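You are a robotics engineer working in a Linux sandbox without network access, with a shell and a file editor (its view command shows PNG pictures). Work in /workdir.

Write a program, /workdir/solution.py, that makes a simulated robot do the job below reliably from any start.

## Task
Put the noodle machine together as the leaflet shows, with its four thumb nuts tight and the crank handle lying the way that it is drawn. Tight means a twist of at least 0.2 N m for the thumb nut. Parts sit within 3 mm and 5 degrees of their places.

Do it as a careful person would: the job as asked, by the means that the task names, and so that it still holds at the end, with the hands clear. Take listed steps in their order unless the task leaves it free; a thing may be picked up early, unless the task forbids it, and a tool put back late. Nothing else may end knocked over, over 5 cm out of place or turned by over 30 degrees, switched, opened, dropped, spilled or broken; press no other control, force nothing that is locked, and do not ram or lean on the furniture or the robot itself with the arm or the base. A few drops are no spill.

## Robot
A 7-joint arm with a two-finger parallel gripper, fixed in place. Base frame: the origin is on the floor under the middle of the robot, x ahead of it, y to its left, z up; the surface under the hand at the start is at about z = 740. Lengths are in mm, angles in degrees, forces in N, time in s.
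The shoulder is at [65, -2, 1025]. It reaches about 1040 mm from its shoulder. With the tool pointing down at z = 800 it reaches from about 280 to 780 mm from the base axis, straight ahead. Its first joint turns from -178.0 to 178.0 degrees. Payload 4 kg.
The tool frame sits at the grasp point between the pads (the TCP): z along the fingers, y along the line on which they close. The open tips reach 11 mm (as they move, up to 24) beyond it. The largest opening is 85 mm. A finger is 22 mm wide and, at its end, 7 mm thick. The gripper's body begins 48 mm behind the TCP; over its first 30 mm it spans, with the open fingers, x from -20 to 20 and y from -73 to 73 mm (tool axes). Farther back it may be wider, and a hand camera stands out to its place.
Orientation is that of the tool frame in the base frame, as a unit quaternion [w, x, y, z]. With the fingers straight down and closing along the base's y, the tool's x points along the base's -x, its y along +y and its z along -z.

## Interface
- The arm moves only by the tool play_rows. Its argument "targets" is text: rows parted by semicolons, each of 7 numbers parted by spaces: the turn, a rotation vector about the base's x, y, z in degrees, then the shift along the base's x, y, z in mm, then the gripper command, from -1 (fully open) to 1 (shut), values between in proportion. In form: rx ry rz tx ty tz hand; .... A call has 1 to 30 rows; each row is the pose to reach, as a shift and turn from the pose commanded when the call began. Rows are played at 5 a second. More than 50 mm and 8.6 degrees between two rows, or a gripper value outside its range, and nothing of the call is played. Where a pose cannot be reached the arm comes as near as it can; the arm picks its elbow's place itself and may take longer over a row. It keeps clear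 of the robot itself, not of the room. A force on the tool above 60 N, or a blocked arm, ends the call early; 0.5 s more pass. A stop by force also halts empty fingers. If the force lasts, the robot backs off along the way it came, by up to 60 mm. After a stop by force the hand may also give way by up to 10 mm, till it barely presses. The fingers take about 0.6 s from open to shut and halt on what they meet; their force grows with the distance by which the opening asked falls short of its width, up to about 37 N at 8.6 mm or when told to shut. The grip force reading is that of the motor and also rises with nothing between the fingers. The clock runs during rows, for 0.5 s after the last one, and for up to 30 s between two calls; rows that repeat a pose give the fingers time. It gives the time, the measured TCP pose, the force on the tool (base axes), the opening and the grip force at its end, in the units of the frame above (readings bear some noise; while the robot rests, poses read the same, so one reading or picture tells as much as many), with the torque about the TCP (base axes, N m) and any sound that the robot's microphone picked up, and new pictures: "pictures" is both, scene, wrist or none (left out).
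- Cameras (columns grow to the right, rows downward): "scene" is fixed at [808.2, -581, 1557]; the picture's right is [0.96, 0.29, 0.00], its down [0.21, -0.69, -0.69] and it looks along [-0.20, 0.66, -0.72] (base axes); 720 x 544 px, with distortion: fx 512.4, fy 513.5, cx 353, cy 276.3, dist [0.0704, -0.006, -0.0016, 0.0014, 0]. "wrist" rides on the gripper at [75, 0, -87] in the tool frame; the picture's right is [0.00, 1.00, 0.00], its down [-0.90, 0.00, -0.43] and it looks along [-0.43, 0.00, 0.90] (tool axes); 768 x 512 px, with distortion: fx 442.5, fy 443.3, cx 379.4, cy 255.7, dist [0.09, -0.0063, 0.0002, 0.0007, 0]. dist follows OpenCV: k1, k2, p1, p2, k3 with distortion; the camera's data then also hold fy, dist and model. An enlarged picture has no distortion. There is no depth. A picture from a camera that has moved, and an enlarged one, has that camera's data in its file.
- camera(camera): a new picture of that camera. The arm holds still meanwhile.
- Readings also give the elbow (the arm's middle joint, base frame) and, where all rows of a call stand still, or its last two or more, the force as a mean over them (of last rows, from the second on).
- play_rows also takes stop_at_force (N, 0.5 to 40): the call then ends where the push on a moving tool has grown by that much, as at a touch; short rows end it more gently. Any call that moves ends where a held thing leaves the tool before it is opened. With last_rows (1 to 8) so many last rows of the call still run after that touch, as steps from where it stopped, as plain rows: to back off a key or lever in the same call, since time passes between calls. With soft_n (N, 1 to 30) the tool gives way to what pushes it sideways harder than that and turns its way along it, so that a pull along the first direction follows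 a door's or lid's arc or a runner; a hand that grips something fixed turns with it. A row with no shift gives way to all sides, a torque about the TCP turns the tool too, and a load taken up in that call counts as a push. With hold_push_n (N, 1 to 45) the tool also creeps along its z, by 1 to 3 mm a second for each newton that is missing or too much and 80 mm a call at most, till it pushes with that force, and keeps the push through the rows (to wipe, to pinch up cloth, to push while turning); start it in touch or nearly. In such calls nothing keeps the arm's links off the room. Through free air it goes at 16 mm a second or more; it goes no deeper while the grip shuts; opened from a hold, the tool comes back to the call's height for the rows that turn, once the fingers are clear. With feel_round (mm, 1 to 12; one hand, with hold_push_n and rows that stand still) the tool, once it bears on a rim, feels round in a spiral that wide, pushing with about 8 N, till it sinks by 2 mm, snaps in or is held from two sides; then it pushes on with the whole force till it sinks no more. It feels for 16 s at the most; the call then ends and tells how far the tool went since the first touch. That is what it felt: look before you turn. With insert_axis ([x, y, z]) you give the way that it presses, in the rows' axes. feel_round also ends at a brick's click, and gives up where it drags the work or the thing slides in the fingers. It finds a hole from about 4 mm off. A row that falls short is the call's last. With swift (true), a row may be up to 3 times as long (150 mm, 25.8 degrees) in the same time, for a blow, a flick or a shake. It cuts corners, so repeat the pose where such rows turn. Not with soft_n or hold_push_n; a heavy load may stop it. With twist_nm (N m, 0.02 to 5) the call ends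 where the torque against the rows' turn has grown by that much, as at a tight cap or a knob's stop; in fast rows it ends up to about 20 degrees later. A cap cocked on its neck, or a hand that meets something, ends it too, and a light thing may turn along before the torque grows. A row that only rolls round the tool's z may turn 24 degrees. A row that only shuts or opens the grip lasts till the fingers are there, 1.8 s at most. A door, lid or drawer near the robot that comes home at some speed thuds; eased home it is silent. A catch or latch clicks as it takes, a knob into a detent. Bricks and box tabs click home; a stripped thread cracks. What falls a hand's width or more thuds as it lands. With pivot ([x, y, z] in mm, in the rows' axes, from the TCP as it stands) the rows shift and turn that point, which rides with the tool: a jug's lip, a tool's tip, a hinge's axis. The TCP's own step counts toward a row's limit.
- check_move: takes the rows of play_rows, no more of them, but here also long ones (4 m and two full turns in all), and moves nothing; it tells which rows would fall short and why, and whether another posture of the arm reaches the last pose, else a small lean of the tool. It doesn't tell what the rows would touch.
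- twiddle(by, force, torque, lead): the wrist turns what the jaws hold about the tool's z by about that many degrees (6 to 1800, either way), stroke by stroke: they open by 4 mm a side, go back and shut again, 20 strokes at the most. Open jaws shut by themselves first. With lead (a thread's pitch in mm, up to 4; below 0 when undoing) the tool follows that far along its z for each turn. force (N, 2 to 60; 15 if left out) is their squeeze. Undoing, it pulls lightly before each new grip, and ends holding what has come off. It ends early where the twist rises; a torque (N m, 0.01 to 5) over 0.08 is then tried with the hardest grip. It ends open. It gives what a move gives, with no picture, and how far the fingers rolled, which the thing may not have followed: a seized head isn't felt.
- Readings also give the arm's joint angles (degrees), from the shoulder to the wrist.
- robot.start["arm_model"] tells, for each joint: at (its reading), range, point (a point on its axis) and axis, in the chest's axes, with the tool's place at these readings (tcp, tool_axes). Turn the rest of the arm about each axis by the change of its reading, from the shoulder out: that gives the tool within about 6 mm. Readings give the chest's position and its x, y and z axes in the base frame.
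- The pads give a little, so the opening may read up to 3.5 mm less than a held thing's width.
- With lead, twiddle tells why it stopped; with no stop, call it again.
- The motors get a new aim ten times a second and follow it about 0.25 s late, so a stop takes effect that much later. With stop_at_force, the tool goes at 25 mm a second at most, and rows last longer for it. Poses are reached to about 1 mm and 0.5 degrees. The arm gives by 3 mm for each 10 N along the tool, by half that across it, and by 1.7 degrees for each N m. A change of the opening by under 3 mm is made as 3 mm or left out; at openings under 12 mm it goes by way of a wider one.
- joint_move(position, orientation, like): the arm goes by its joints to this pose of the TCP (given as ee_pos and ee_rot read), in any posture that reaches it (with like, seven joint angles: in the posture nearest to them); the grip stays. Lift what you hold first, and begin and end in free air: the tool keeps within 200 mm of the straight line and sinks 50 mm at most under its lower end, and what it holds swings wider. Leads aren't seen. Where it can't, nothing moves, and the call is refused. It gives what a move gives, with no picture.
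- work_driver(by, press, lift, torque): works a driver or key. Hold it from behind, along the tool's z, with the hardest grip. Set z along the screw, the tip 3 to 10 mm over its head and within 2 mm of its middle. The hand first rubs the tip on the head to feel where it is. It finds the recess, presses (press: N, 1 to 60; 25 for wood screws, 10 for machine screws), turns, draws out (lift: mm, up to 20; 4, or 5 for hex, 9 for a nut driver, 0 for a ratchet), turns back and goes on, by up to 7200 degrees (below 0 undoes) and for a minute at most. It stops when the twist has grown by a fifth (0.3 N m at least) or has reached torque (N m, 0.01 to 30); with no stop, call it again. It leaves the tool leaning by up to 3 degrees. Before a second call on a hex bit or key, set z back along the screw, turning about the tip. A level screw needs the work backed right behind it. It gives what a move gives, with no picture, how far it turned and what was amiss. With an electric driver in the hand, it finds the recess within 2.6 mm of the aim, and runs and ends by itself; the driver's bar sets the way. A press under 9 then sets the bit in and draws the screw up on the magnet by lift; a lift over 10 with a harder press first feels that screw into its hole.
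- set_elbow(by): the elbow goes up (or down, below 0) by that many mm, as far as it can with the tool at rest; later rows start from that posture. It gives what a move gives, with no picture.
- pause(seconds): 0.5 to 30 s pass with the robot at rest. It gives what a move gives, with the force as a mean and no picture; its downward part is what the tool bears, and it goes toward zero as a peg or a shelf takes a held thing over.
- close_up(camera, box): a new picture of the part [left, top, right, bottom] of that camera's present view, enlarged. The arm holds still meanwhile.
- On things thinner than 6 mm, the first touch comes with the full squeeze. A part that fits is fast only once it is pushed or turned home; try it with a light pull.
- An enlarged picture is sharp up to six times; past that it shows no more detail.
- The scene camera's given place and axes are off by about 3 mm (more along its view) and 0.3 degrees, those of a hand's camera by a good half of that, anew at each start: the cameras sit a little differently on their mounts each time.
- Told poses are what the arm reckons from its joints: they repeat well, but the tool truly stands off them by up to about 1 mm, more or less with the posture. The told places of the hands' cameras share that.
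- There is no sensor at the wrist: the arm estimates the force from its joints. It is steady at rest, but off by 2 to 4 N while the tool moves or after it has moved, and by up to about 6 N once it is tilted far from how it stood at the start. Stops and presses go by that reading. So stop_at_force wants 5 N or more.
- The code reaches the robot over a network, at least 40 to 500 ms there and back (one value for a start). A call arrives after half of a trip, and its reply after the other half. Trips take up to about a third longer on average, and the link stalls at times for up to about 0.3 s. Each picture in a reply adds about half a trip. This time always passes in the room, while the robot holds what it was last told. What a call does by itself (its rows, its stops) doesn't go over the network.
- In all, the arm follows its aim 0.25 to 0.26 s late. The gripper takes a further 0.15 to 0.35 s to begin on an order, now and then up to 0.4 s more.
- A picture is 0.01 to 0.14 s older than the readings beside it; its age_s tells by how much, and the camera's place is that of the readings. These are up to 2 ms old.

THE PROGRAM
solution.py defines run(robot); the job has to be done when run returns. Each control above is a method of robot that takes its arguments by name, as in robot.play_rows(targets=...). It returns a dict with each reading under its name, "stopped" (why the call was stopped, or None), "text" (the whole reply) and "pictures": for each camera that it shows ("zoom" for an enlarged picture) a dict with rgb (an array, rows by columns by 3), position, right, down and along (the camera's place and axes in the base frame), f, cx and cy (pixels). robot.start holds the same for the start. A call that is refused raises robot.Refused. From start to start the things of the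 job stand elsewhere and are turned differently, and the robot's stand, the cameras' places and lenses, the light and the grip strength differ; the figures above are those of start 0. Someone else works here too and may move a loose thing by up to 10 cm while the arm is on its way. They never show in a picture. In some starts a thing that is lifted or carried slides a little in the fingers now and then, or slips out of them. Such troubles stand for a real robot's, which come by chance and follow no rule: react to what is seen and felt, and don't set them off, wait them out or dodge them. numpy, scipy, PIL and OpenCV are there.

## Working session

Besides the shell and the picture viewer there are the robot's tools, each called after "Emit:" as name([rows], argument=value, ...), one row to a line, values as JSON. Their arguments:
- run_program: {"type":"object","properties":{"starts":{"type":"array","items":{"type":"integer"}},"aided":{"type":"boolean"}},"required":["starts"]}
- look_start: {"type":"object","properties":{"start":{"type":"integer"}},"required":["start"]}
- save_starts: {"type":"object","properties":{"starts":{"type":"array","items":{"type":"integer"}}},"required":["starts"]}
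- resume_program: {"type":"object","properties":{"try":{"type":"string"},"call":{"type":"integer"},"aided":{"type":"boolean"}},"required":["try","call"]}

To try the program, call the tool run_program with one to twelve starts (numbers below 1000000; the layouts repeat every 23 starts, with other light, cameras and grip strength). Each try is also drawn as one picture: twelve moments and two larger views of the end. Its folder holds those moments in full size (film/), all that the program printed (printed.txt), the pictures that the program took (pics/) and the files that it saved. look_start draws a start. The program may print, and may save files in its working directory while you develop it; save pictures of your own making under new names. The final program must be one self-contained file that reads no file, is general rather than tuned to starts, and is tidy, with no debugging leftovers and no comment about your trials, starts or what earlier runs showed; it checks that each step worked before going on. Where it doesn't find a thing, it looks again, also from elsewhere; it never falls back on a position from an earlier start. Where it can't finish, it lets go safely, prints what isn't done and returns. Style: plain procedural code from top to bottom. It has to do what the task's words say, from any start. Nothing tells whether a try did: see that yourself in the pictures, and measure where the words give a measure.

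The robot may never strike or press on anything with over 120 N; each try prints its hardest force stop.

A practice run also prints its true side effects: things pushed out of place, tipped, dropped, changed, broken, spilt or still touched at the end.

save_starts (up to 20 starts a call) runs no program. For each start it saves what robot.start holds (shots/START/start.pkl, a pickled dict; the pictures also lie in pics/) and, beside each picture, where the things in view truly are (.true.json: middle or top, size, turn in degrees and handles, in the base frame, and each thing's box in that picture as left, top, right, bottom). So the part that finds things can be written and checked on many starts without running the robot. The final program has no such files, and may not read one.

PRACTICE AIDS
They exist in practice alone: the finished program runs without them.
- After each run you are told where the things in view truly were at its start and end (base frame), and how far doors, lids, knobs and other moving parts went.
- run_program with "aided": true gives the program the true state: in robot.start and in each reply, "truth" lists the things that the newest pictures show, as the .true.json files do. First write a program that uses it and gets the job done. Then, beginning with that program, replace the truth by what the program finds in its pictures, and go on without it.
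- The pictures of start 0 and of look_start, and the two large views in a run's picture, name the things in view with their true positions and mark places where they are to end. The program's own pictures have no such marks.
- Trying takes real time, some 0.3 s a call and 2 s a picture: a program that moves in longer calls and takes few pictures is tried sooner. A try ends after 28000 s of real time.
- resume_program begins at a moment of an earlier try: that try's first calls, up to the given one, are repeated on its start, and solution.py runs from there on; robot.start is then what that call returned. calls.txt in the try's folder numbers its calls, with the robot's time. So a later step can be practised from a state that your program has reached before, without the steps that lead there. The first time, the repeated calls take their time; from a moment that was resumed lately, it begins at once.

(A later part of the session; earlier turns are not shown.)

```bash
cd /workdir && cat src/d_arm.py src/e_plan.py
```

```text
# ---------------------------------------------------------------- the arm

STATE = {}
UPPER_ARM, FOREARM, WRIST_TO_TCP = 420.8, 314.4, 309.5
FULL_STRETCH = 723.0
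WRIST_BEND = 110.0
DOWN = pose(roll=180)


class Trouble(Exception):
    """A step did not work."""


def take_reading(reply):
    w, x, y, z = reply['ee_rot']
    tool = np.eye(4)
    tool[:3, :3] = Rotation.from_quat([x, y, z, w]).as_matrix()
    tool[:3, 3] = reply['ee_pos']
    STATE.update(reply=reply, tool=tool, width=reply['grip_width'])
    return reply


def wrist_from_shoulder(T):
    return T[:3, 3] - WRIST_TO_TCP * T[:3, 2] - STATE['shoulder']


def joints_for(T):
    """Joint angles for a tool pose with the elbow straight up; None where the arm is too short or too long."""
    wrist = wrist_from_shoulder(T)
    span = np.linalg.norm(wrist)
    if not 260 < span <= FULL_STRETCH + 0.5 or np.hypot(*wrist[:2]) < 170:
        return None
    azimuth = np.degrees(np.arctan2(wrist[1], wrist[0]))
    elbow = 180 - np.degrees(np.arccos((UPPER_ARM ** 2 + FOREARM ** 2 - span ** 2) / (2 * UPPER_ARM * FOREARM)))
    raised = np.arccos((UPPER_ARM ** 2 + span ** 2 - FOREARM ** 2) / (2 * UPPER_ARM * span))
    shoulder = np.degrees(np.arccos(wrist[2] / span) - raised)
    M = (pose(yaw=azimuth, pitch=shoulder + elbow).T @ T @ pose(yaw=180))[:3, :3]
    side = 1 if M[0, 2] >= 0 else -1
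    bend = side * np.degrees(np.arccos(np.clip(M[2, 2], -1, 1)))
    roll = -np.degrees(np.arctan2(side * M[1, 2], side * M[0, 2]))
    twist = -np.degrees(np.arctan2(side * M[2, 1], -side * M[2, 0]))
    return np.array([azimuth, shoulder, 0, elbow, roll, bend, twist])


def strain(T):
    """How awkward a pose is for the arm."""
    q = joints_for(T)
    if q is None or abs(q[5]) > WRIST_BEND or abs(q[6]) > 166:
        return np.inf
    return (max(0, abs(q[6]) - 110) / 40) ** 2 + (max(0, 25 - q[5]) / 10) ** 2 + (max(0, 42 - q[3]) / 14) ** 2


def to_polar(T, twist_near):
    """A tool pose as azimuth, radius, height, lean (two numbers) and twist, seen from the arm's first axis."""
    offset = T[:3, 3] - STATE['shoulder']
    azimuth = np.degrees(np.arctan2(offset[1], offset[0]))
    R = turn([0, 0, -azimuth]) @ T[:3, :3]
    axis = np.cross([0, 0, -1], R[:, 2])
    lean = axis * np.degrees(np.arctan2(np.linalg.norm(axis), -R[2, 2])) / max(np.linalg.norm(axis), 1e-9)
    twist = twist_near + wrap(heading(turn(-lean) @ R) - twist_near)
    return np.array([azimuth, np.hypot(*offset[:2]), T[2, 3], lean[0], lean[1], twist])


def from_polar(polar):
    azimuth, radius, height, lean_x, lean_y, twist = polar
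    base = pose(*STATE['shoulder'][:2], 0, azimuth) @ pose(radius, 0, height)
    return base @ nudge([0, 0, 0, lean_x, lean_y, 0]) @ pose(yaw=twist) @ DOWN


def within_reach(T):
    """The pose, drawn toward the robot as far as the arm's length asks, and leaning outward as far as the wrist asks."""
    for lean in range(0, 40, 2):
        U = from_polar(to_polar(T, 0) - [0, 0, 0, 0, lean, 0])
        wrist = wrist_from_shoulder(U)
        radius = np.hypot(*wrist[:2])
        excess = radius - np.sqrt(max(FULL_STRETCH ** 2 - wrist[2] ** 2, 1.0))
        U = shifted(U, [*(-max(excess, 0) * wrist[:2] / radius), 0])
        q = joints_for(U)
        if q is None or q[5] < WRIST_BEND + 2:
            break
    return U


def grip_command(width):
    return float(np.clip(1 - 2 * width / 85.0, -1, 1))


def between(A, B, share):
    T = shifted(A, share * (B[:3, 3] - A[:3, 3]))
    T[:3, :3] = turn(share * turn_of(B[:3, :3] @ A[:3, :3].T)) @ A[:3, :3]
    return T


def play(rows, **options):
    """Play tool poses as rows, in calls of up to thirty rows and under half a turn, until a call is stopped."""
    base, lines = STATE['tool'], []
    for number, T in enumerate(rows, 1):
        turned = turn_of(T[:3, :3] @ base[:3, :3].T)
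        lines.append(' '.join('%.3f' % value for value in (*turned, *(T[:3, 3] - base[:3, 3]), STATE['grip'])))
        if number == len(rows) or len(lines) == 30 or np.linalg.norm(turned) > 140:
            if take_reading(STATE['robot'].play_rows(targets='; '.join(lines), **options))['stopped']:
                break
            base, lines = T, []
    return STATE['reply']


def follow(path, pace=44.0, **options):
    """Go through the poses at up to pace mm a row, gently at both ends."""
    path = [STATE['tool']] + list(path)
    legs = [max(np.linalg.norm(B[:3, 3] - A[:3, 3]) / pace, np.linalg.norm(turn_of(B @ inverse(A))) / 8.0, 1e-6)
            for A, B in zip(path, path[1:])]
    marks = np.r_[0, np.cumsum(legs)]
    steps = np.ones(int(np.ceil(marks[-1])) + (2 if marks[-1] > 1 else 0))
    if len(steps) > 2:
        steps[[0, -1]] = 0.4
    places = np.interp(np.cumsum(steps) / steps.sum() * marks[-1], marks, np.arange(len(path)))
    rows = [between(path[min(int(p), len(legs) - 1)], path[min(int(p) + 1, len(legs))], p - min(int(p), len(legs) - 1)) for p in places]
    return play(rows, **options)


def pose_error(T):
    return np.linalg.norm(T[:3, 3] - STATE['tool'][:3, 3]), np.linalg.norm(turn_of(T @ inverse(STATE['tool'])))


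def settle(T, distance=0.25, angle=0.15):
    """Trim the tool onto a pose that it nearly has."""
    for _ in range(3):
        off, turned = pose_error(T)
        if off < distance and turned < angle:
            return
        follow([T])


def set_opening(width):
    STATE['grip'] = grip_command(width)
    return play([STATE['tool']] * 2)


def route(goal, height, inward):
    """Poses that go up to the height, round the robot, and down to the goal."""
    q = joints_for(goal)
    a = to_polar(STATE['tool'], STATE['reply']['joint angles'][6])
    b = to_polar(goal, 0 if q is None else q[6])
    top_a, top_b = a.copy(), b.copy()
    top_a[2], top_b[2] = max(a[2], height), max(b[2], height)
    path = []
    for p, r, bulge in ((a, top_a, 0), (top_a, top_b, inward), (top_b, b, 0)):
        count = int(np.max(abs(r - p) / [2.0, 20, 20, 5, 5, 8]) + bulge / 10) + 1
        for share in np.arange(1, count + 1) / count:
            path.append(within_reach(from_polar(p + share * (r - p) - [0, bulge * np.sin(np.pi * share), 0, 0, 0, 0])))
    return path[:-1] + [goal]


# ---------------------------------------------------------------- choosing grasps and ways

THINGS = []
UPRIGHT = np.eye(4)
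DROPS = (0, 3, 6, 10, 15)
ENTRY = {'catcher': 13, 'ribbed roller': 35, 'smooth roller': 24, 'clamp bar': 27, 'thumb nut': 17, 'finger guard': 17, 'feed chute': 17}
HALF_TURNS = [pose(), pose(yaw=180)]
ROLLS = [pose(roll=a) for a in (0, 15, -15, 30, -30, 38, -38, 45, -45)]
SYMMETRIES = {'catcher': [pose()], 'crank handle': [pose()], 'smooth roller': ROLLS[:5],
              'ribbed roller': [r @ h for r in ROLLS for h in HALF_TURNS],
              'thumb nut': [pose(yaw=a) for a in range(0, 360, 30)]}

# Where to take each part: x, y, the direction in which the jaws close, the width, heights for the finger tips, a cost.
HOLDS = {
    'catcher': [(0, -40.6, 90, 4.8, (17, 21), 0), (0, -40.6, 0, 39.4, (16, 20), 1.5)]
    + [(x, y, 0, 2.5, (4,), 4) for x in (-65.65, 65.65) for y in (-20, 0, 20)]
    + [(x, 41.65, 90, 2.5, (4,), 3) for x in (-35, 0, 35)] + [(x, -41.65, 90, 2.5, (4,), 4) for x in (-45, 45)],
    'ribbed roller': [(0, 0, 90, 24.4, (-8, -5), 0)],
    'smooth roller': [(4, 0, 90, 37.7, (-12, -8), 0)],
    'bearing block': [(0, 0, 0, 21.6, (16, 22, 27, 30), 0), (0, 0, 90, 34, (16,), 1)],
    'clamp bar': [(0, 0, 0, 19.8, (1.5, 3.5), 0), (0, 0, 90, 71.8, (1.5, 3), 0.3)],
    'thumb nut': [(0, 0, a, 25.3, (4,), 0) for a in range(0, 180, 30)],
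    'finger guard': [(0, 0, a, 17.6, (6,), 0.2 * (a != 90)) for a in range(0, 180, 15)],
    'feed chute': [(x, y, 0, 3, (5,), abs(y) / 15) for x in (-55.5, 55.5) for y in (-15, 0, 15)]
    + [(x, 0, 90, 64, (1.5,), 1) for x in (-55.5, 55.5)],
    'crank handle': [(11.5, y, 0, 7, (2,), abs(y + 36) / 10) for y in (-36, -28, -42)] + [(42, -65.5, 90, 18, (2,), 3)],
}


def add_thing(name, T=None, on=None):
    """List a thing; until it has a pose it counts as lost. What lies on another thing goes where that goes."""
    THINGS.append({'name': name, 'shape': SHAPES[name], 'T': T, 'on': on, 'lost': T is None})
    return THINGS[-1]


def move_thing(thing, T):
    for other in THINGS:
        if other['on'] is thing:
            other.update(T=T @ inverse(thing['T']) @ other['T'], lost=False)
    thing.update(T=T, lost=False)


def lose(thing):
    for other in THINGS:
        other['lost'] |= other is thing or other['on'] is thing


def named(name):
    return [thing for thing in THINGS if thing['name'] == name]


def obstacles(*left_out):
    left_out += (STATE['held'],)
    return [(t['shape'], t['T']) for t in THINGS if not t['lost'] and not any(t is other for other in left_out)]


def grasps_of(name):
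    """The tool's poses in the part's axes, leaning about the line on which the jaws close."""
    grasps = []
    for x, y, closing, width, floors, cost in HOLDS[name]:
        for flip, lean, (rank, floor) in itertools.product((0, 180), (0, 8, 16, 24, 32, 40, 47), enumerate(floors)):
            sine = np.sin(np.radians(lean))
            G = pose(x, y, floor, closing - 90 + flip) @ pose(8 * sine, 0, 11 * sine, pitch=-lean) @ DOWN @ pose(z=-tip_length(width))
            grasps.append({'G': G, 'width': width, 'lean': lean, 'cost': cost + 0.4 * rank + (lean / 30) ** 2,
                           'direct': cost < 3 and not (name == 'thumb nut' and lean)})
    return grasps


def room(T, width, things, way=(0, 0, 1)):
    """The hand's least distance from the things as it comes along the way to this pose."""
    points, least = apply(T, hand_shape(width)['skin']), 5.0
    for distance in (0, 8, 20, 40, 70):
        least = clearance(points + distance * np.array(way), things, least)
        if least < 0.7:
            return 0.0
    return least


def crowding(gap):
    return (max(0.0, 4 - gap) / 1.6) ** 2 if gap > 0 else np.inf


def look_pose(T):
    return T @ pose(z=-70)


def rate_pick(thing, grasp):
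    """The cost of taking the thing with this grasp, and how far to open for it."""
    T, width, others = thing['T'] @ grasp['G'], grasp['width'], obstacles(thing)
    if apply(T, hand_shape(width)['skin'])[:, 2].min() < TABLE + 0.7 or strain(look_pose(T)) == np.inf:
        return np.inf, None
    best = 0.0, None
    for margin in (10, 7, 5, 3.5):
        opening = float(np.clip(width + 2 * margin, 14, 85))
        if min(margin, 5) > best[0]:
            best = max(best, (min(margin, room(T, opening, others + [(thing['shape'], thing['T'])])), opening), key=lambda b: b[0])
    if best[0] and clearance(apply(look_pose(T), hand_shape(85)['skin']), others) < 8:
        return np.inf, None
    return crowding(best[0]), best[1]


def release_width(width):
    return float(np.clip(width + 5, 14, 85))


def way_out(T):
    """The steepest way up that runs along the pads."""
    way = np.array([0, 0, 1.0]) - T[2, 1] * T[:3, 1]
    return way / np.linalg.norm(way)


def rate_place(thing, T, width, drops):
    """The cost of letting go with the tool at T, and how far above it the hand has to stay."""
    best = np.inf, None
    for drop in drops:
        if drop / 3 < best[0]:
            ways = [(0, 0, 1)] + [way_out(T) * 0.3] * bool(abs(T[2, 1]) > 0.1)
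            cost = drop / 3 + crowding(min(room(shifted(T, [0, 0, drop]), release_width(width), obstacles(thing), way) for way in ways))
            best = min(best, (cost, drop), key=lambda b: b[0])
    return best


def arrival_strain(T, entry):
    return max(strain(T), strain(shifted(T, entry)))


def plan_move(thing, goals, staging, limit):
    """The cheapest grasp with which the thing can be taken and brought to one of the goals (pose, cost, entry)."""
    options = []
    for grasp in grasps_of(thing['name']):
        cost = grasp['cost'] + strain(thing['T'] @ grasp['G']) if staging or grasp['direct'] else np.inf
        if cost < limit:
            options += [(cost + extra + arrival_strain(goal @ grasp['G'], entry), grasp, goal) for goal, extra, entry in goals]
    best = None
    for cost, grasp, goal in sorted(options, key=lambda option: option[0]):
        if cost >= limit:
            break
        if 'opening' not in grasp:
            grasp['crowding'], grasp['opening'] = rate_pick(thing, grasp)
        if cost + grasp['crowding'] < limit:
            more, drop = rate_place(thing, goal @ grasp['G'], grasp['width'], DROPS[:1] if staging else DROPS)
            if cost + grasp['crowding'] + more < limit:
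                limit = cost + grasp['crowding'] + more
                best = dict(grasp, goal=goal, drop=drop, total=limit, staging=staging)
    return best


def entry_of(name, place):
    """From where, in the frame's axes, a part goes straight to its place: there it still hangs free of the machine."""
    return np.array([31.0, 0, 0] if name == 'crank handle' else [0, 0, ENTRY.get(name, 116 - place[2])], float)


def goals_for(name, place):
    """The poses in which a part sits rightly at its place. A nut may be set on slightly askew where the arm is short."""
    F = named('frame')[0]['T']
    T, entry = F @ pose(*place), F[:3, :3] @ entry_of(name, place)
    goals = [(T @ S, (abs(S[2, 1]) * 1.5) ** 2, entry) for S in SYMMETRIES.get(name, HALF_TURNS)]
    if name == 'thumb nut':
        outward = pose(*T[:3, 3], to_polar(T, 0)[0])
        goals += [(outward @ pose(pitch=-lean) @ inverse(outward) @ G, 2 * lean, entry) for G, _, _ in goals for lean in (1.5, 3)]
    return goals


def outline_cells(points):
    return cv2.convexHull(np.rint((points[:, :2] + 1200) / 4).astype(np.int32))


def free_spots(thing, rest):
    """Poses (with a cost) in which the part would stand free among the job's things, within easy reach."""
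    inside, free = np.zeros((600, 600), np.uint8), np.ones((600, 600), np.uint8)
    cv2.fillConvexPoly(inside, outline_cells(STATE['work area']), 1)
    for shape, T in obstacles(thing):
        cv2.fillConvexPoly(free, outline_cells(apply(T, np.vstack(shape['solids']))), 0)
    gaps = 4 * cv2.distanceTransform(free, cv2.DIST_L2, 3)
    rows, columns = 4 * np.array(np.nonzero(inside[::4, ::4]))
    radius = np.hypot(4 * columns - 1200 - STATE['shoulder'][0], 4 * rows - 1200 - STATE['shoulder'][1])
    rows, columns = rows[abs(radius - 600) < 270], columns[abs(radius - 600) < 270]
    spots = []
    for yaw in range(0, 360, 20):
        T = pose(yaw=yaw) @ rest
        T[:2, 3] -= apply(T, thing['shape']['middle'])[:2]
        cells = np.unique(np.rint(apply(T, skin_of(thing['shape']))[:, :2] / 4).astype(int), axis=0)
        gap = gaps[rows[:, None] + cells[:, 1], columns[:, None] + cells[:, 0]].min(1)
        support = inside[rows[:, None] + cells[:, 1], columns[:, None] + cells[:, 0]].mean(1)
        places = np.c_[4 * columns - 1200, 4 * rows - 1200, np.full(len(rows), TABLE)]
        costs = (np.maximum(50 - gap, 0) / 22) ** 2 + 12 * (1 - support) + np.linalg.norm(places - thing['T'][:3, 3], axis=1) / 400
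        spots.append([(shifted(T, places[i]), costs[i]) for i in np.argsort(costs)[:400:2] if gap[i] >= 8 and support[i] > 0.75])
    return spots


def plan_staging(thing, goals, limit):
    """A move to a free spot from which the part can then go to one of the goals."""
    usable = []
    for grasp in grasps_of(thing['name']):
        if grasp['direct']:
            cost, goal = min(((extra + arrival_strain(goal @ grasp['G'], entry), goal) for goal, extra, entry in goals),
                             key=lambda option: option[0])
            if cost + grasp['cost'] < limit:
                usable.append((cost + grasp['cost'] + rate_place(thing, goal @ grasp['G'], grasp['width'], DROPS)[0], grasp['G']))
    usable = sorted(usable, key=lambda u: u[0])[:8]
    spots = []
    for same_yaw in free_spots(thing, UPRIGHT) if usable else []:
        rated = [(T, extra + min(cost + strain(T @ G) for cost, G in usable), [0, 0, 40]) for T, extra in same_yaw]
        spots += [spot for spot in sorted(rated, key=lambda spot: spot[1])[:12:3] if spot[1] < limit]
    for _ in range(6):
        plan = plan_move(thing, spots, True, limit + 10)
        if plan is None:
            return None
        was, thing['T'] = thing['T'], plan['goal']
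        onward = plan_move(thing, goals, False, limit)
        thing['T'] = was
        if onward:
            return plan
        spots = [spot for spot in spots if spot[0] is not plan['goal']]
    return None


def choose_move(things, goals):
    """Which of the things to take, and how: straight to a goal where that goes well, else by way of a free spot."""
    plans = [(plan_move(thing, goals, False, 16.0), thing) for thing in things]
    plan, thing = min(plans, key=lambda p: p[0]['total'] if p[0] else np.inf)
    if plan is None or plan['total'] > 9:
        for other in things:
            staged = plan_staging(other, goals, plan['total'] - 4 if plan else 16.0)
            if staged:
                return other, staged
    return thing, plan
```

```bash
cd /workdir && cat src/f_survey.py
```

```text
# ---------------------------------------------------------------- moving about and looking

COUNTS = {'frame': 1, 'cradle': 1, 'catcher': 1, 'finger guard': 1, 'feed chute': 1, 'crank handle': 1, 'clamp bar': 2,
          'bearing block': 4, 'thumb nut': 4}
# Where to look from: degrees beside the frame, radius and lean of the hand.
OVERVIEW = [(36, 400, 22), (0, 420, 22), (-34, 480, 22), (-30, 700, 32), (0, 680, 28), (28, 680, 32)]
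OUTSKIRTS = [(52, 620, 22), (18, 330, 10), (-18, 350, 10), (-55, 520, 22), (-48, 700, 32), (-15, 740, 38)]
OVERHEAD = 1070.0
SEEN = 0.3


def carried_points():
    points, held = hand_shape(STATE['width'])['skin'][::5], STATE['held']
    return points if held is None else np.vstack([points, apply(STATE['in hand'], skin_of(held['shape'])[::2])])


def check_load():
    """Make sure that the fingers still have what they took."""
    thing = STATE['held']
    if thing is not None and STATE['width'] < STATE['hold'] - min(4.0, 0.6 * STATE['hold']):
        note('  SLIPPED', STATE['width'], STATE['hold'], np.round(STATE['tool'][:3, 3]), STATE['reply']['text'][-200:])
        thing.update(T=STATE['tool'] @ STATE['in hand'], lost=True)
        STATE['held'] = None
        raise Trouble('the %s slipped out of the fingers' % thing['name'])


def travel(goal):
    """Go to a pose by the lowest way that keeps the hand and its load well clear of everything."""
    points, things = carried_points(), obstacles()
    low = max(STATE['tool'][2, 3], goal[2, 3])
    for rise, inward in ((0, 0), (25, 0), (50, 0), (80, 0), (110, 0), (80, 70), (150, 0), (150, 80), (220, 60), (300, 100)):
        height = min(low + rise, max(low, 1150))
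        path = route(goal, height, inward)
        swept = [apply(T, points) for T in path if T[2, 3] > height - 0.1]
        if all(p[:, 2].min() > TABLE + 30 and clearance(p, things, 20) >= 20 for p in swept):
            break
    reply = follow(path)
    note('  travel rise %d' % rise, reply['stopped'], np.round(pose_error(goal), 1), np.round(reply['joint angles']))
    check_load()
    q = joints_for(goal)
    if q is not None and reply['elbow'][2] < STATE['shoulder'][2] + UPPER_ARM * np.cos(np.radians(q[1])) - 25 and not reply['stopped']:
        take_reading(STATE['robot'].set_elbow(by=300))
    if reply['stopped'] or pose_error(goal)[0] > 8:
        raise Trouble('the arm was stopped on its way')


def look():
    reply = STATE['robot'].camera(camera='wrist')
    note_truth(reply)
    view = make_view(reply['pictures']['wrist'])
    view.update(T=view['told'] @ STATE['camera error'], hand=[(hand_shape(STATE['width']), STATE['tool'])])
    if STATE['held'] is not None:
        view['hand'].append((STATE['held']['shape'], STATE['tool'] @ STATE['in hand']))
    return view


def look_from(T):
    travel(T)
    return look()


def aimed_at(point, distance, twist=0.0):
    """A tool pose whose camera has the point in the middle of its picture, leaning as far as the arm's length asks."""
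    azimuth, radius = to_polar(pose(*point), 0)[:2]
    for lean in (0, 10, 20, 30, 40):
        T = from_polar([azimuth, radius, point[2], 0, -lean, twist]) @ pose(*-apply(WRIST_CAMERA, [0, -0.12 * distance, distance]))
        if np.linalg.norm(wrist_from_shoulder(T)) < FULL_STRETCH + 20:
            break
    return within_reach(T)


def look_over(stations):
    return [look_from(within_reach(from_polar([STATE['azimuth'] + side, radius, OVERHEAD, 0, -lean, 0])))
            for side, radius, lean in stations]


def level(T):
    """Axes at T that are turned only about the upright."""
    return pose(*T[:3, 3], heading(T, 0 if abs(T[2, 0]) < 0.7 else 1))


def refit(name, T, views, others, reach=5.0):
    turning = 0 if name == 'thumb nut' and T[2, 2] ** 2 > 0.5 else min(8.0, 75 * reach / SHAPES[name]['radius'])
    return fit(SHAPES[name], T, views, ON_TABLE, [reach, reach, 0, 0, 0, turning], level(T), others)


def overlaps(name, T, things):
    """Whether a part at T would lie in or under one of the things."""
    points = apply(T, SHAPES[name]['points'][::4])
    return any(blocked(shape, place, points, T[:3, 3] + [0, 0, 5000]).mean() > 0.15 for shape, place in things)


def matches(name, search, count, rest=UPRIGHT, left_out=None):
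    """Fitted poses of the part that lie clear of the known things, the best first."""
    things, found = obstacles(left_out), []
    for T in candidates(name, rest, search, count):
        if not overlaps(name, T, things):
            found.append(refit(name, T, search['views'], search['blockers']))
    return sorted(found, key=lambda match: -match[1])


def green_spot(scene):
    red, green, blue = np.moveaxis(scene['rgb'], 2, 0)
    mask = ((green > 1.35 * red) & (green > 1.08 * blue) & (green > 25) & (blue > 0.9 * red)).astype(np.uint8)
    count, _, stats, middles = cv2.connectedComponentsWithStats(cv2.morphologyEx(mask, cv2.MORPH_CLOSE, np.ones((5, 5))))
    if count > 1 and stats[1:, cv2.CC_STAT_AREA].max() > 1000:
        return on_plane(scene, middles[1 + np.argmax(stats[1:, cv2.CC_STAT_AREA])], TABLE + 35)[0]
    return None


def find_leaflet(scene, middle, views):
    """The leaflet is paler and warmer than the table round the frame."""
    around = np.vstack([ring(radius, *middle[:2], TABLE) for radius in (170, 190, 210)])
    tint = np.log((scene['rgb'] + 3) / (np.median(read(scene['rgb'], project(scene, around)[None])[0], axis=0) + 3))
    warmth = tint[..., 0] - tint[..., 2]
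    paper = ((tint[..., 1] > -0.35) & (warmth > 0.035) & (warmth < 0.4) & (tint[..., 0] - tint[..., 1] < 0.17)).astype(np.uint8)
    for operation, size in ((cv2.MORPH_OPEN, 3), (cv2.MORPH_CLOSE, 21), (cv2.MORPH_OPEN, 31), (cv2.MORPH_DILATE, 11)):
        paper = cv2.morphologyEx(paper, operation, np.ones((size, size)))
    found = []
    for mask in (paper, np.ones_like(paper)):
        search = search_area([dict(scene, directions=edge_directions(scene) * mask[..., None])], middle, 560)
        for T in candidates('leaflet', UPRIGHT, search, 6):
            T, score = fit(SHAPES['leaflet'], T, [scene], [40, 8, 3, 0.3, 0.3, 3], [50, 6, 0, 0, 0, 2])
            T, more = fit(SHAPES['leaflet'], pose(*T[:2, 3], TABLE, heading(T)), views, ON_TABLE, [16, 12, 0, 0, 0, 2])
            found.append((T, score + more))
    T, score = max(found, key=lambda match: match[1])
    note('leaflet', np.round(T[:3, 3]), round(heading(T)), np.round([f[1] for f in found], 2))
    return T if score > 0.5 else None


def calibrate(frame, views):
    """Find how the wrist camera sits on its mount from the frame as it shows from several sides."""
    seen = []
    for view in views:
        T, score = fit(frame['shape'], frame['T'], [view], [5, 5, 5, 2, 2, 2], [4, 4, 0, 0, 0, 1])
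        if score > 0.3 and len(visible_edges(frame['shape'], T, view)) > 500:
            seen.append((view['told'], inverse(view['T']) @ T))

    def misfit(x):
        T = frame['T'] @ nudge(x[6:])
        errors = [step_of(inverse(T) @ told @ nudge(x[:6]) @ relative) / [0.5, 0.5, 0.5, 0.1, 0.1, 0.1] for told, relative in seen]
        return np.concatenate(errors + [x[:6] / [1.2, 1.2, 1.2, 0.15, 0.15, 0.15], [(T[2, 3] - TABLE) / 0.4], T[2, :2] / 0.0005])

    x = least_squares(misfit, np.zeros(12), loss='soft_l1').x
    note('calibration', len(seen), np.round(x, 2), round(float(np.std(misfit(x))), 2))
    STATE['camera error'], frame['T'] = nudge(x[:6]), frame['T'] @ nudge(x[6:])
    for view in views:
        view['T'] = view['told'] @ STATE['camera error']


def fit_roller(name, T, views, others):
    """A roller in its notches may lie either way round and a little to one side."""
    tries = [fit(SHAPES[name], T @ S, views, [5, 0.02, 0.02, 0.01, 0.01, 0.01], [7, 0, 0, 0, 0, 0], others=others) for S in HALF_TURNS]
    note('  roller', name, [(np.round((inverse(T) @ U)[0, 3], 1), round(float(s), 2)) for U, s in tries])
    return max(tries, key=lambda match: match[1])


def find_lost(views, middle, reach, names=COUNTS):
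    """Search the views round the middle for the things whose places are not known."""
    search = search_area(views, middle, reach, [(t['shape'], t['T']) for t in THINGS if not t['lost'] and t['shape']['radius'] > 120])
    for name in names:
        lost = [thing for thing in named(name) if thing['lost'] and thing['on'] is None]
        found = matches(name, search, 2 * len(lost) + 3) if lost else []
        note('  find', name, [(*np.round(T[:2, 3]).astype(int).tolist(), round(heading(T)), round(float(s), 2)) for T, s in found]) if lost else None
        for T, score in found:
            if lost and score > (0.24 if name == "frame" else SEEN) and not overlaps(name, T, obstacles()):
                move_thing(lost.pop(), T)


def anything_lost():
    return any(thing['lost'] for thing in THINGS)


def search_table(views):
    """Search the whole table for what is lost, from more and more places."""
    for stations in (OVERVIEW, OUTSKIRTS)[len(views) > 0:]:
        if anything_lost():
            views = views + look_over(stations)
            find_lost(views, STATE['middle'], 640)


def review(point):
    """Look round a point anew: follow the things that have shifted and search for those that are gone."""
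    views = []
    for twist in (0, 80, -80):
        views.append(look_from(aimed_at([*point[:2], TABLE], 400, twist)))
        for thing in THINGS:
            if not thing['lost'] and thing['on'] is None and thing is not STATE['held'] and thing['name'] in COUNTS:
                if np.linalg.norm(thing['T'][:2, 3] - point[:2]) < 150 + thing['shape']['radius'] and in_sight(thing, thing['T'], views):
                    T, score = refit(thing['name'], thing['T'], views, obstacles(thing))
                    note('  review', thing['name'], np.round(step_of(inverse(thing['T']) @ T), 1), round(score, 2))
                    move_thing(thing, T) if score > SEEN else lose(thing)
        if anything_lost():
            find_lost(views, point, 300)
        if not anything_lost():
            return
    search_table([])


def in_sight(thing, place, views):
    """Whether most of the thing, if it stood at this place, would show in one of the views."""
    points, others = apply(place, thing['shape']['points'][::5]), obstacles(thing)
    for view in views:
        shown = in_picture(view, project(view, points))
        for shape, T in view['hand'] + others:
            shown &= ~blocked(shape, T, points, view['T'][:3, 3])
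        if shown.mean() > 0.55:
            return True
    return False


def survey(scene):
    """Look the table over and list the frame, the leaflet and the parts."""
    for name, count in COUNTS.items():
        for _ in range(count):
            add_thing(name)
    frame, cradle, middle = named('frame')[0], named('cradle')[0], green_spot(scene)
    STATE['middle'] = np.array([550.0, 200.0, TABLE]) if middle is None else middle
    STATE['trouble spot'] = STATE['middle']
    STATE['azimuth'] = to_polar(pose(*STATE['middle']), 0)[0]
    views = look_over(OVERVIEW)
    find_lost(views, STATE['middle'], 300, ['frame'])
    if frame['lost']:
        views += look_over(OUTSKIRTS)
        find_lost(views, STATE['middle'], 640, ['frame'])
    if frame['lost']:
        raise Trouble('the frame is nowhere to be seen')
    STATE['middle'] = apply(frame['T'], frame['shape']['middle'])
    leaflet = find_leaflet(scene, STATE['middle'], views)
    if leaflet is not None:
        add_thing('leaflet', leaflet)
    views += [look_from(aimed_at(apply(frame['T'], [10, -10, 50]), 370, twist)) for twist in (100, 0, -100)]
    calibrate(frame, views)
    find_lost(views, STATE['middle'], 640, ['cradle'])
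    if not cradle['lost']:
        for name, y, z in CRADLE_NOTCHES:
            add_thing(name, fit_roller(name, cradle['T'] @ pose(0, y, z), views, obstacles())[0], cradle)
    find_lost(views, STATE['middle'], 640)
    search_table(views)
    corners = np.vstack([apply(T, np.vstack(shape['solids'])) for shape, T in obstacles()])
    STATE['work area'] = corners[corners[:, 2] < TABLE + 5]
```

```bash
cd /workdir && cat src/g_handle.py src/h_job.py src/z_dev.py; cat dev/build.sh dev/lg.sh
```

```text
# ---------------------------------------------------------------- taking and setting down


def feel_to(T, force=10.0):
    """Move gently to a pose; tells whether the hand met something on the way."""
    stopped = follow([T], 5.0, stop_at_force=force)['stopped']
    check_load()
    return bool(stopped)


def raise_hand(height, pace=25.0):
    free = shifted(STATE['tool'], 20 * way_out(STATE['tool']) * (STATE['held'] is None))
    follow([within_reach(shifted(free, [0, 0, h])) for h in np.linspace(0, height - (free - STATE['tool'])[2, 3], 5)], pace)
    check_load()


def sight(thing):
    """Make sure from close by that a loose thing lies where it is thought to, and refine its pose."""
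    view, name, was = look(), thing['name'], thing['T']
    if thing['on'] is not None and thing['on']['name'] == 'cradle':
        cradle = thing['on']
        T, score = refit('cradle', cradle['T'], [view], obstacles(cradle), 4.0)
        note('  cradle', np.round(step_of(inverse(cradle['T']) @ T), 1), round(score, 2))
        if score < SEEN:
            lose(cradle)
            raise Trouble('the cradle is not where it was')
        move_thing(cradle, T)
        T, score = fit(thing['shape'], thing['T'], [view], [5, 0.02, 0.02, 0.01, 0.01, 0.01], [2.5, 0, 0, 0, 0, 0], others=obstacles(thing))
        least = 0.12
    else:
        others = obstacles(thing)
        T, score = refit(name, was, [view], others, 6.0)
        for U, rival in matches(name, search_area([view], was[:3, 3], 60 + thing['shape']['radius']), 3, left_out=thing)[:1]:
            note('  rival', np.round(step_of(inverse(was) @ U), 1), round(rival, 2))
            if rival > 1.15 * score and in_sight(thing, U, [view]):
                T, score = U, rival
        least = SEEN
    note('  sight', name, np.round(step_of(inverse(was) @ T), 1), round(score, 2))
    if score < least:
        thing['on'] = None
        lose(thing)
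        raise Trouble('the %s is not where it was' % name)
    move_thing(thing, T)


def take(thing, plan):
    STATE['grip'] = -1.0
    for _ in range(3):
        travel(look_pose(thing['T'] @ plan['G']))
        sight(thing)
        cost, opening = rate_pick(thing, plan)
        T = thing['T'] @ plan['G']
        if cost + strain(T) > 25:
            raise Trouble('the %s needs another grasp' % thing['name'])
        if pose_error(look_pose(T))[0] < 12 and pose_error(look_pose(T))[1] < 10:
            break
    set_opening(opening)
    follow([shifted(T, [0, 0, 45])], 20.0)
    met = feel_to(T)
    note('  down', met, np.round(step_of(inverse(T) @ STATE['tool']), 1))
    if met and pose_error(T)[0] > 2.5:
        raise Trouble('the fingers met something at the ' + thing['name'])
    settle(T)
    reply = set_opening(0)
    note('  closed', reply['grip_width'], reply['gripper_force'], np.round(step_of(inverse(T) @ STATE['tool']), 1), reply['force'])
    if not max(1.2, plan['width'] - 3.6) < STATE['width'] < plan['width'] + 2.5:
        set_opening(max(opening, STATE['width'] + 4))
        raise Trouble('the fingers missed the ' + thing['name'])
    thing['on'] = None
    STATE.update({'held': thing, 'hold': STATE['width'], 'in hand': inverse(plan['G']), 'as taken': inverse(plan['G'])})
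    raise_hand(40)
    note('  lifted', STATE['width'], STATE['reply']['force'], STATE['reply']['stopped'])


def sight_load(view):
    """See how the part sits in the fingers. One picture tells its distance only roughly, so that leans on the grasp."""
    thing, tool = STATE['held'], STATE['tool']
    bare, shape = dict(view, hand=view['hand'][:1]), thing['shape']
    pads = tool @ pose(z=tip_length(STATE['hold']) - 6)
    turning = 3 if thing['name'] == 'finger guard' else 0.5
    tries = [fit(shape, tool @ STATE['in hand'], [bare], [spread, 0.5, spread, turning, 2 * spread, turning], reach, pads, obstacles())
             for spread, reach in ((2, [4, 0, 4, 0, 5, 0]), (8, [10, 0, 14, 0, 24, 0]))]
    T, score = tries[1] if tries[1][1] > 1.15 * tries[0][1] else tries[0]
    middle = apply(T, shape['points'][visible_edges(shape, T, bare)]).mean(0) if score > 0.2 else None
    note('  load', [(np.round(step_of(inverse(pads) @ U @ inverse(tool @ STATE['as taken']) @ pads), 1), round(float(s), 2)) for U, s in tries])
    if middle is None:
        return False
    ray = (middle - view['T'][:3, 3]) / np.linalg.norm(middle - view['T'][:3, 3])
    gap = apply(tool @ STATE['as taken'] @ inverse(T), middle) - middle
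    doubt, slide = min(3.0, 100 / shape['radius']), max(1.0, np.linalg.norm(np.cross(gap, ray)))
    T = shifted(T, ray * (gap @ ray) * doubt ** 2 / (doubt ** 2 + slide ** 2))
    note('    along %.1f aside %.1f ->' % (gap @ ray, np.linalg.norm(np.cross(gap, ray))), np.round(step_of(inverse(pads) @ T @ inverse(tool @ STATE['as taken']) @ pads), 1))
    STATE['in hand'], view['hand'] = inverse(tool) @ T, view['hand'][:1] + [(shape, T)]
    return True


def sight_frame(view):
    frame = named('frame')[0]
    T, score = fit(frame['shape'], frame['T'], [view], [2, 2, 1, 0.001, 0.001, 1], [4, 4, 0, 0, 0, 1.5], others=obstacles(frame))
    note('  frame', np.round(step_of(inverse(frame['T']) @ T), 2), round(score, 2))
    if score < 0.22:
        lose(frame)
        raise Trouble('the frame is not where it was')
    move_thing(frame, T)


def line_up(seat, offset):
    """Hold the part at the offset from its seat (both in the frame's axes), as the camera sees the two."""
    frame = named('frame')[0]
    for _ in range(4):
        view = look()
        sight_load(view)
        sight_frame(view)
        T = frame['T'] @ shifted(seat, offset) @ inverse(STATE['in hand'])
        off, turned = pose_error(T)
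        if off > 5:
            feel_to(T)
        settle(T)
        check_load()
        if off < 1.5 and turned < 1:
            break


def let_go():
    thing = STATE['held']
    thing.update(T=STATE['tool'] @ STATE['in hand'], lost=False)
    set_opening(release_width(STATE['hold']))
    STATE['held'] = None


def set_down(goal):
    """Stand the held part on the table."""
    thing = STATE['held']
    travel(shifted(goal, [0, 0, 40]) @ inverse(STATE['in hand']))
    sight_load(look())
    T = goal @ inverse(STATE['in hand'])
    feel_to(shifted(T, [0, 0, 15]))
    met = feel_to(shifted(T, [0, 0, -2]), 7.0)
    note('  set down', met, np.round(STATE['tool'][:3, 3] - T[:3, 3], 1))
    if STATE['tool'][2, 3] > T[2, 3] + 6:
        raise Trouble('something is in the way on the table')
    let_go()
    thing['T'] = goal
    raise_hand(50)


def insert(name, seat, entry, drop):
    """Bring the held part from its entry to its seat; where it catches, look again and feel for the way in."""
    frame, way = named('frame')[0], entry / np.linalg.norm(entry)
    slack = {'thumb nut': 10.5, 'crank handle': 3.0}.get(name, 4.5)
    for attempt in range(4):
        line_up(seat, entry)
        outward = frame['T'][:3, :3] @ way
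        T = shifted(frame['T'] @ seat @ inverse(STATE['in hand']), drop * outward)
        met = feel_to(shifted(T, -1.5 * outward * (drop == 0)))
        note('  placed', met, np.round(frame['T'][:3, :3].T @ (STATE['tool'][:3, 3] - T[:3, 3]), 1), STATE['reply']['force'])
        if (STATE['tool'][:3, 3] - T[:3, 3]) @ outward > slack and (attempt > 0 or name == 'crank handle') and drop == 0:
            play([STATE['tool']] * 5, hold_push_n=10, feel_round=4, insert_axis=list(-outward))
            check_load()
            note('  felt', np.round(frame['T'][:3, :3].T @ (STATE['tool'][:3, 3] - T[:3, 3]), 1), STATE['reply']['stopped'])
        left = (STATE['tool'][:3, 3] - T[:3, 3]) @ outward
        if left < slack:
            return
        follow([shifted(STATE['tool'], (np.linalg.norm(entry) - left - drop) * outward)], 8.0)
        check_load()
    raise Trouble('the %s does not go in' % name)


def screw_down():
    """Turn the nut on its stud until it is tight."""
    turned = 0.0
    for _ in range(7):
        reply = take_reading(STATE['robot'].twiddle(by=1800, force=20, torque=0.4, lead=1.0))
        turned += reply.get('fingers rolled', 0)
        note('  twiddle', np.round(STATE['tool'][:3, 3], 1), turned, reply['stopped'])
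        if reply['stopped']:
            return 'twist' in reply['stopped']
    return False


def check_seat(thing):
    """See that the part which was let go sits at its place."""
    view = look()
    sight_frame(view)
    shape, seat = thing['shape'], thing['T']
    T, score = fit(shape, seat, [view], [2, 2, 2, 1, 1, 1], [2, 2, 4, 0, 0, 0], others=obstacles(thing))
    U, more = fit(shape, seat, [view], [0.05, 0.05, 5, 0.02, 0.02, 0.02], [0, 0, 12, 0, 0, 0], level(seat), obstacles(thing))
    note('  check', np.round(step_of(inverse(seat) @ T), 1), round(score, 2), 'height', round(U[2, 3] - seat[2, 3], 1), round(more, 2), len(visible_edges(shape, seat, view, obstacles(thing))))


def fit_part(name, place):
    """Bring one more part of this kind to its place. Returns False where it has only been set down handier."""
    frame = named('frame')[0]
    loose = [thing for thing in named(name) if thing['on'] is not frame and not thing['lost']]
    if frame['lost'] or not loose:
        raise Trouble('the %s is not to be found' % ('frame' if frame['lost'] else name))
    thing, plan = choose_move(loose, goals_for(name, place))
    if plan is None:
        raise Trouble('there is no way to bring the %s to its place' % name)
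    note('STEP', name, place, 'staging %s cost %.1f lean %d drop %d opening %d width %.1f' % tuple(plan[k] for k in ('staging', 'total', 'lean', 'drop', 'opening', 'width')), np.round(thing['T'][:3, 3]), 't=%.0f' % STATE['reply']['time'])
    STATE['trouble spot'] = thing['T'][:3, 3]
    seat, entry = inverse(frame['T']) @ plan['goal'], entry_of(name, place)
    take(thing, plan)
    STATE['home'] = thing['T']
    if plan['staging']:
        set_down(plan['goal'])
        return False
    above = frame['T'] @ shifted(seat, entry) @ plan['G']
    travel(within_reach(shifted(above, [0, 0, max(15, 150 - place[2] - entry[2])])))
    insert(name, seat, entry, plan['drop'])
    if name == 'thumb nut':
        STATE['held'] = None
        tight = screw_down()
        note('  tight', tight)
        STATE['grip'] = grip_command(38)
    else:
        let_go()
    thing.update(T=frame['T'] @ (pose(*place) if name == 'thumb nut' else seat), on=frame)
    raise_hand(60)
    check_seat(thing)
    return True


def recover():
    """After trouble: free the hand, and see how things now stand."""
    if STATE['held'] is not None:
        raise_hand(60)
        set_down(STATE['home'])
    else:
        raise_hand(60)
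    STATE['grip'] = -1.0
    lost = [thing['T'][:3, 3] for thing in THINGS if thing['lost'] and thing['T'] is not None]
    review(lost[0] if lost else STATE['trouble spot'])


# ---------------------------------------------------------------- the job

STEPS = ([('catcher', (0, -79.5, 14)), ('ribbed roller', (0, -83, 48)), ('ribbed roller', (0, -57, 48))]
         + [('bearing block', (x, 0, 32)) for x in (-75, 75)] + [('smooth roller', (0, 0, 58))]
         + [('bearing block', (x, 0, 71)) for x in (-75, 75)] + [('smooth roller', (0, 0, 97))]
         + [('clamp bar', (x, 0, 111)) for x in (-75, 75)] + [('thumb nut', (x, y, 121)) for x, y in STUDS]
         + [('finger guard', (0, -100, 74)), ('feed chute', (0, 72, 70)), ('crank handle', (128, 0, 49))])


def do_step(name, place):
    troubles = 0
    while troubles < 4:
        try:
            if troubles and STATE['unsettled']:
                recover()
                STATE['unsettled'] = False
            if fit_part(name, place):
                return True
            troubles += 0.5
            STATE['unsettled'] = False
        except (Trouble, STATE['robot'].Refused) as trouble:
            print('%s: %s' % (name, trouble))
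            note('TROUBLE', trouble, 't=%.0f' % STATE['reply']['time'])
            troubles += 1
            STATE['unsettled'] = True
    return False


def run(robot):
    STATE.update({'robot': robot, 'grip': -1.0, 'held': None, 'camera error': np.eye(4),
                  'shoulder': np.array(robot.start['chest position']) + [60, 0, 0]})
    take_reading(robot.start)
    survey(make_view(robot.start['pictures']['scene']))
    for number, (name, place) in enumerate(STEPS):
        checkpoint(number)
        if not do_step(name, place):
            print('Not done:', ', '.join(step[0] for step in STEPS[number:]))
            break
    raise_hand(80)


def note(*words):
    print(*words, file=open('log.txt', 'a'))


def note_truth(reply):
    STATE['looks'] = STATE.get('looks', 0) + 1
    note('  look', STATE['looks'], 't=%.1f' % STATE['reply']['time'])
    last = STATE.setdefault('truth', {})
    if reply.get('truth'):
        import json
        print(json.dumps({'look': STATE['looks'], 'truth': reply['truth'], 'known': [(t['name'], t['lost'], None if t['T'] is None else np.round(t['T'], 4).tolist()) for t in THINGS],
                          'held': STATE['held'] and (STATE['held']['name'], np.round(STATE['tool'] @ STATE['in hand'], 4).tolist()), 'width': STATE['width']}, default=lambda o: np.asarray(o).tolist()), file=open('truth.jsonl', 'a'))


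def checkpoint(number):
    import pickle
    things = [dict(t, shape=None, on=None if t['on'] is None else t['on']['name']) for t in THINGS]
    pickle.dump((things, {k: v for k, v in STATE.items() if k not in ('robot', 'reply', 'held')}, STATE['reply']['time']), open('state%02d.pkl' % number, 'wb'))
#!/bin/bash
# usage: dev/build.sh [extra files appended after the library]
cd /workdir; cat src/*.py "$@" > solution.py; python3 -c "import ast;ast.parse(open('solution.py').read())"
#!/bin/bash
# usage: lg.sh RUNDIR [from-regex] [to-regex]   compact log
grep -v "^  look" runs/$1/log.txt | sed -n "/${2:-^STEP}/,/${3:-ZZZZ}/p" | grep -v "travel rise [0-9]* None\|^chest" | sed 's/array(//g; s/np.float64//g; s/  */ /g' | cut -c1-220
```

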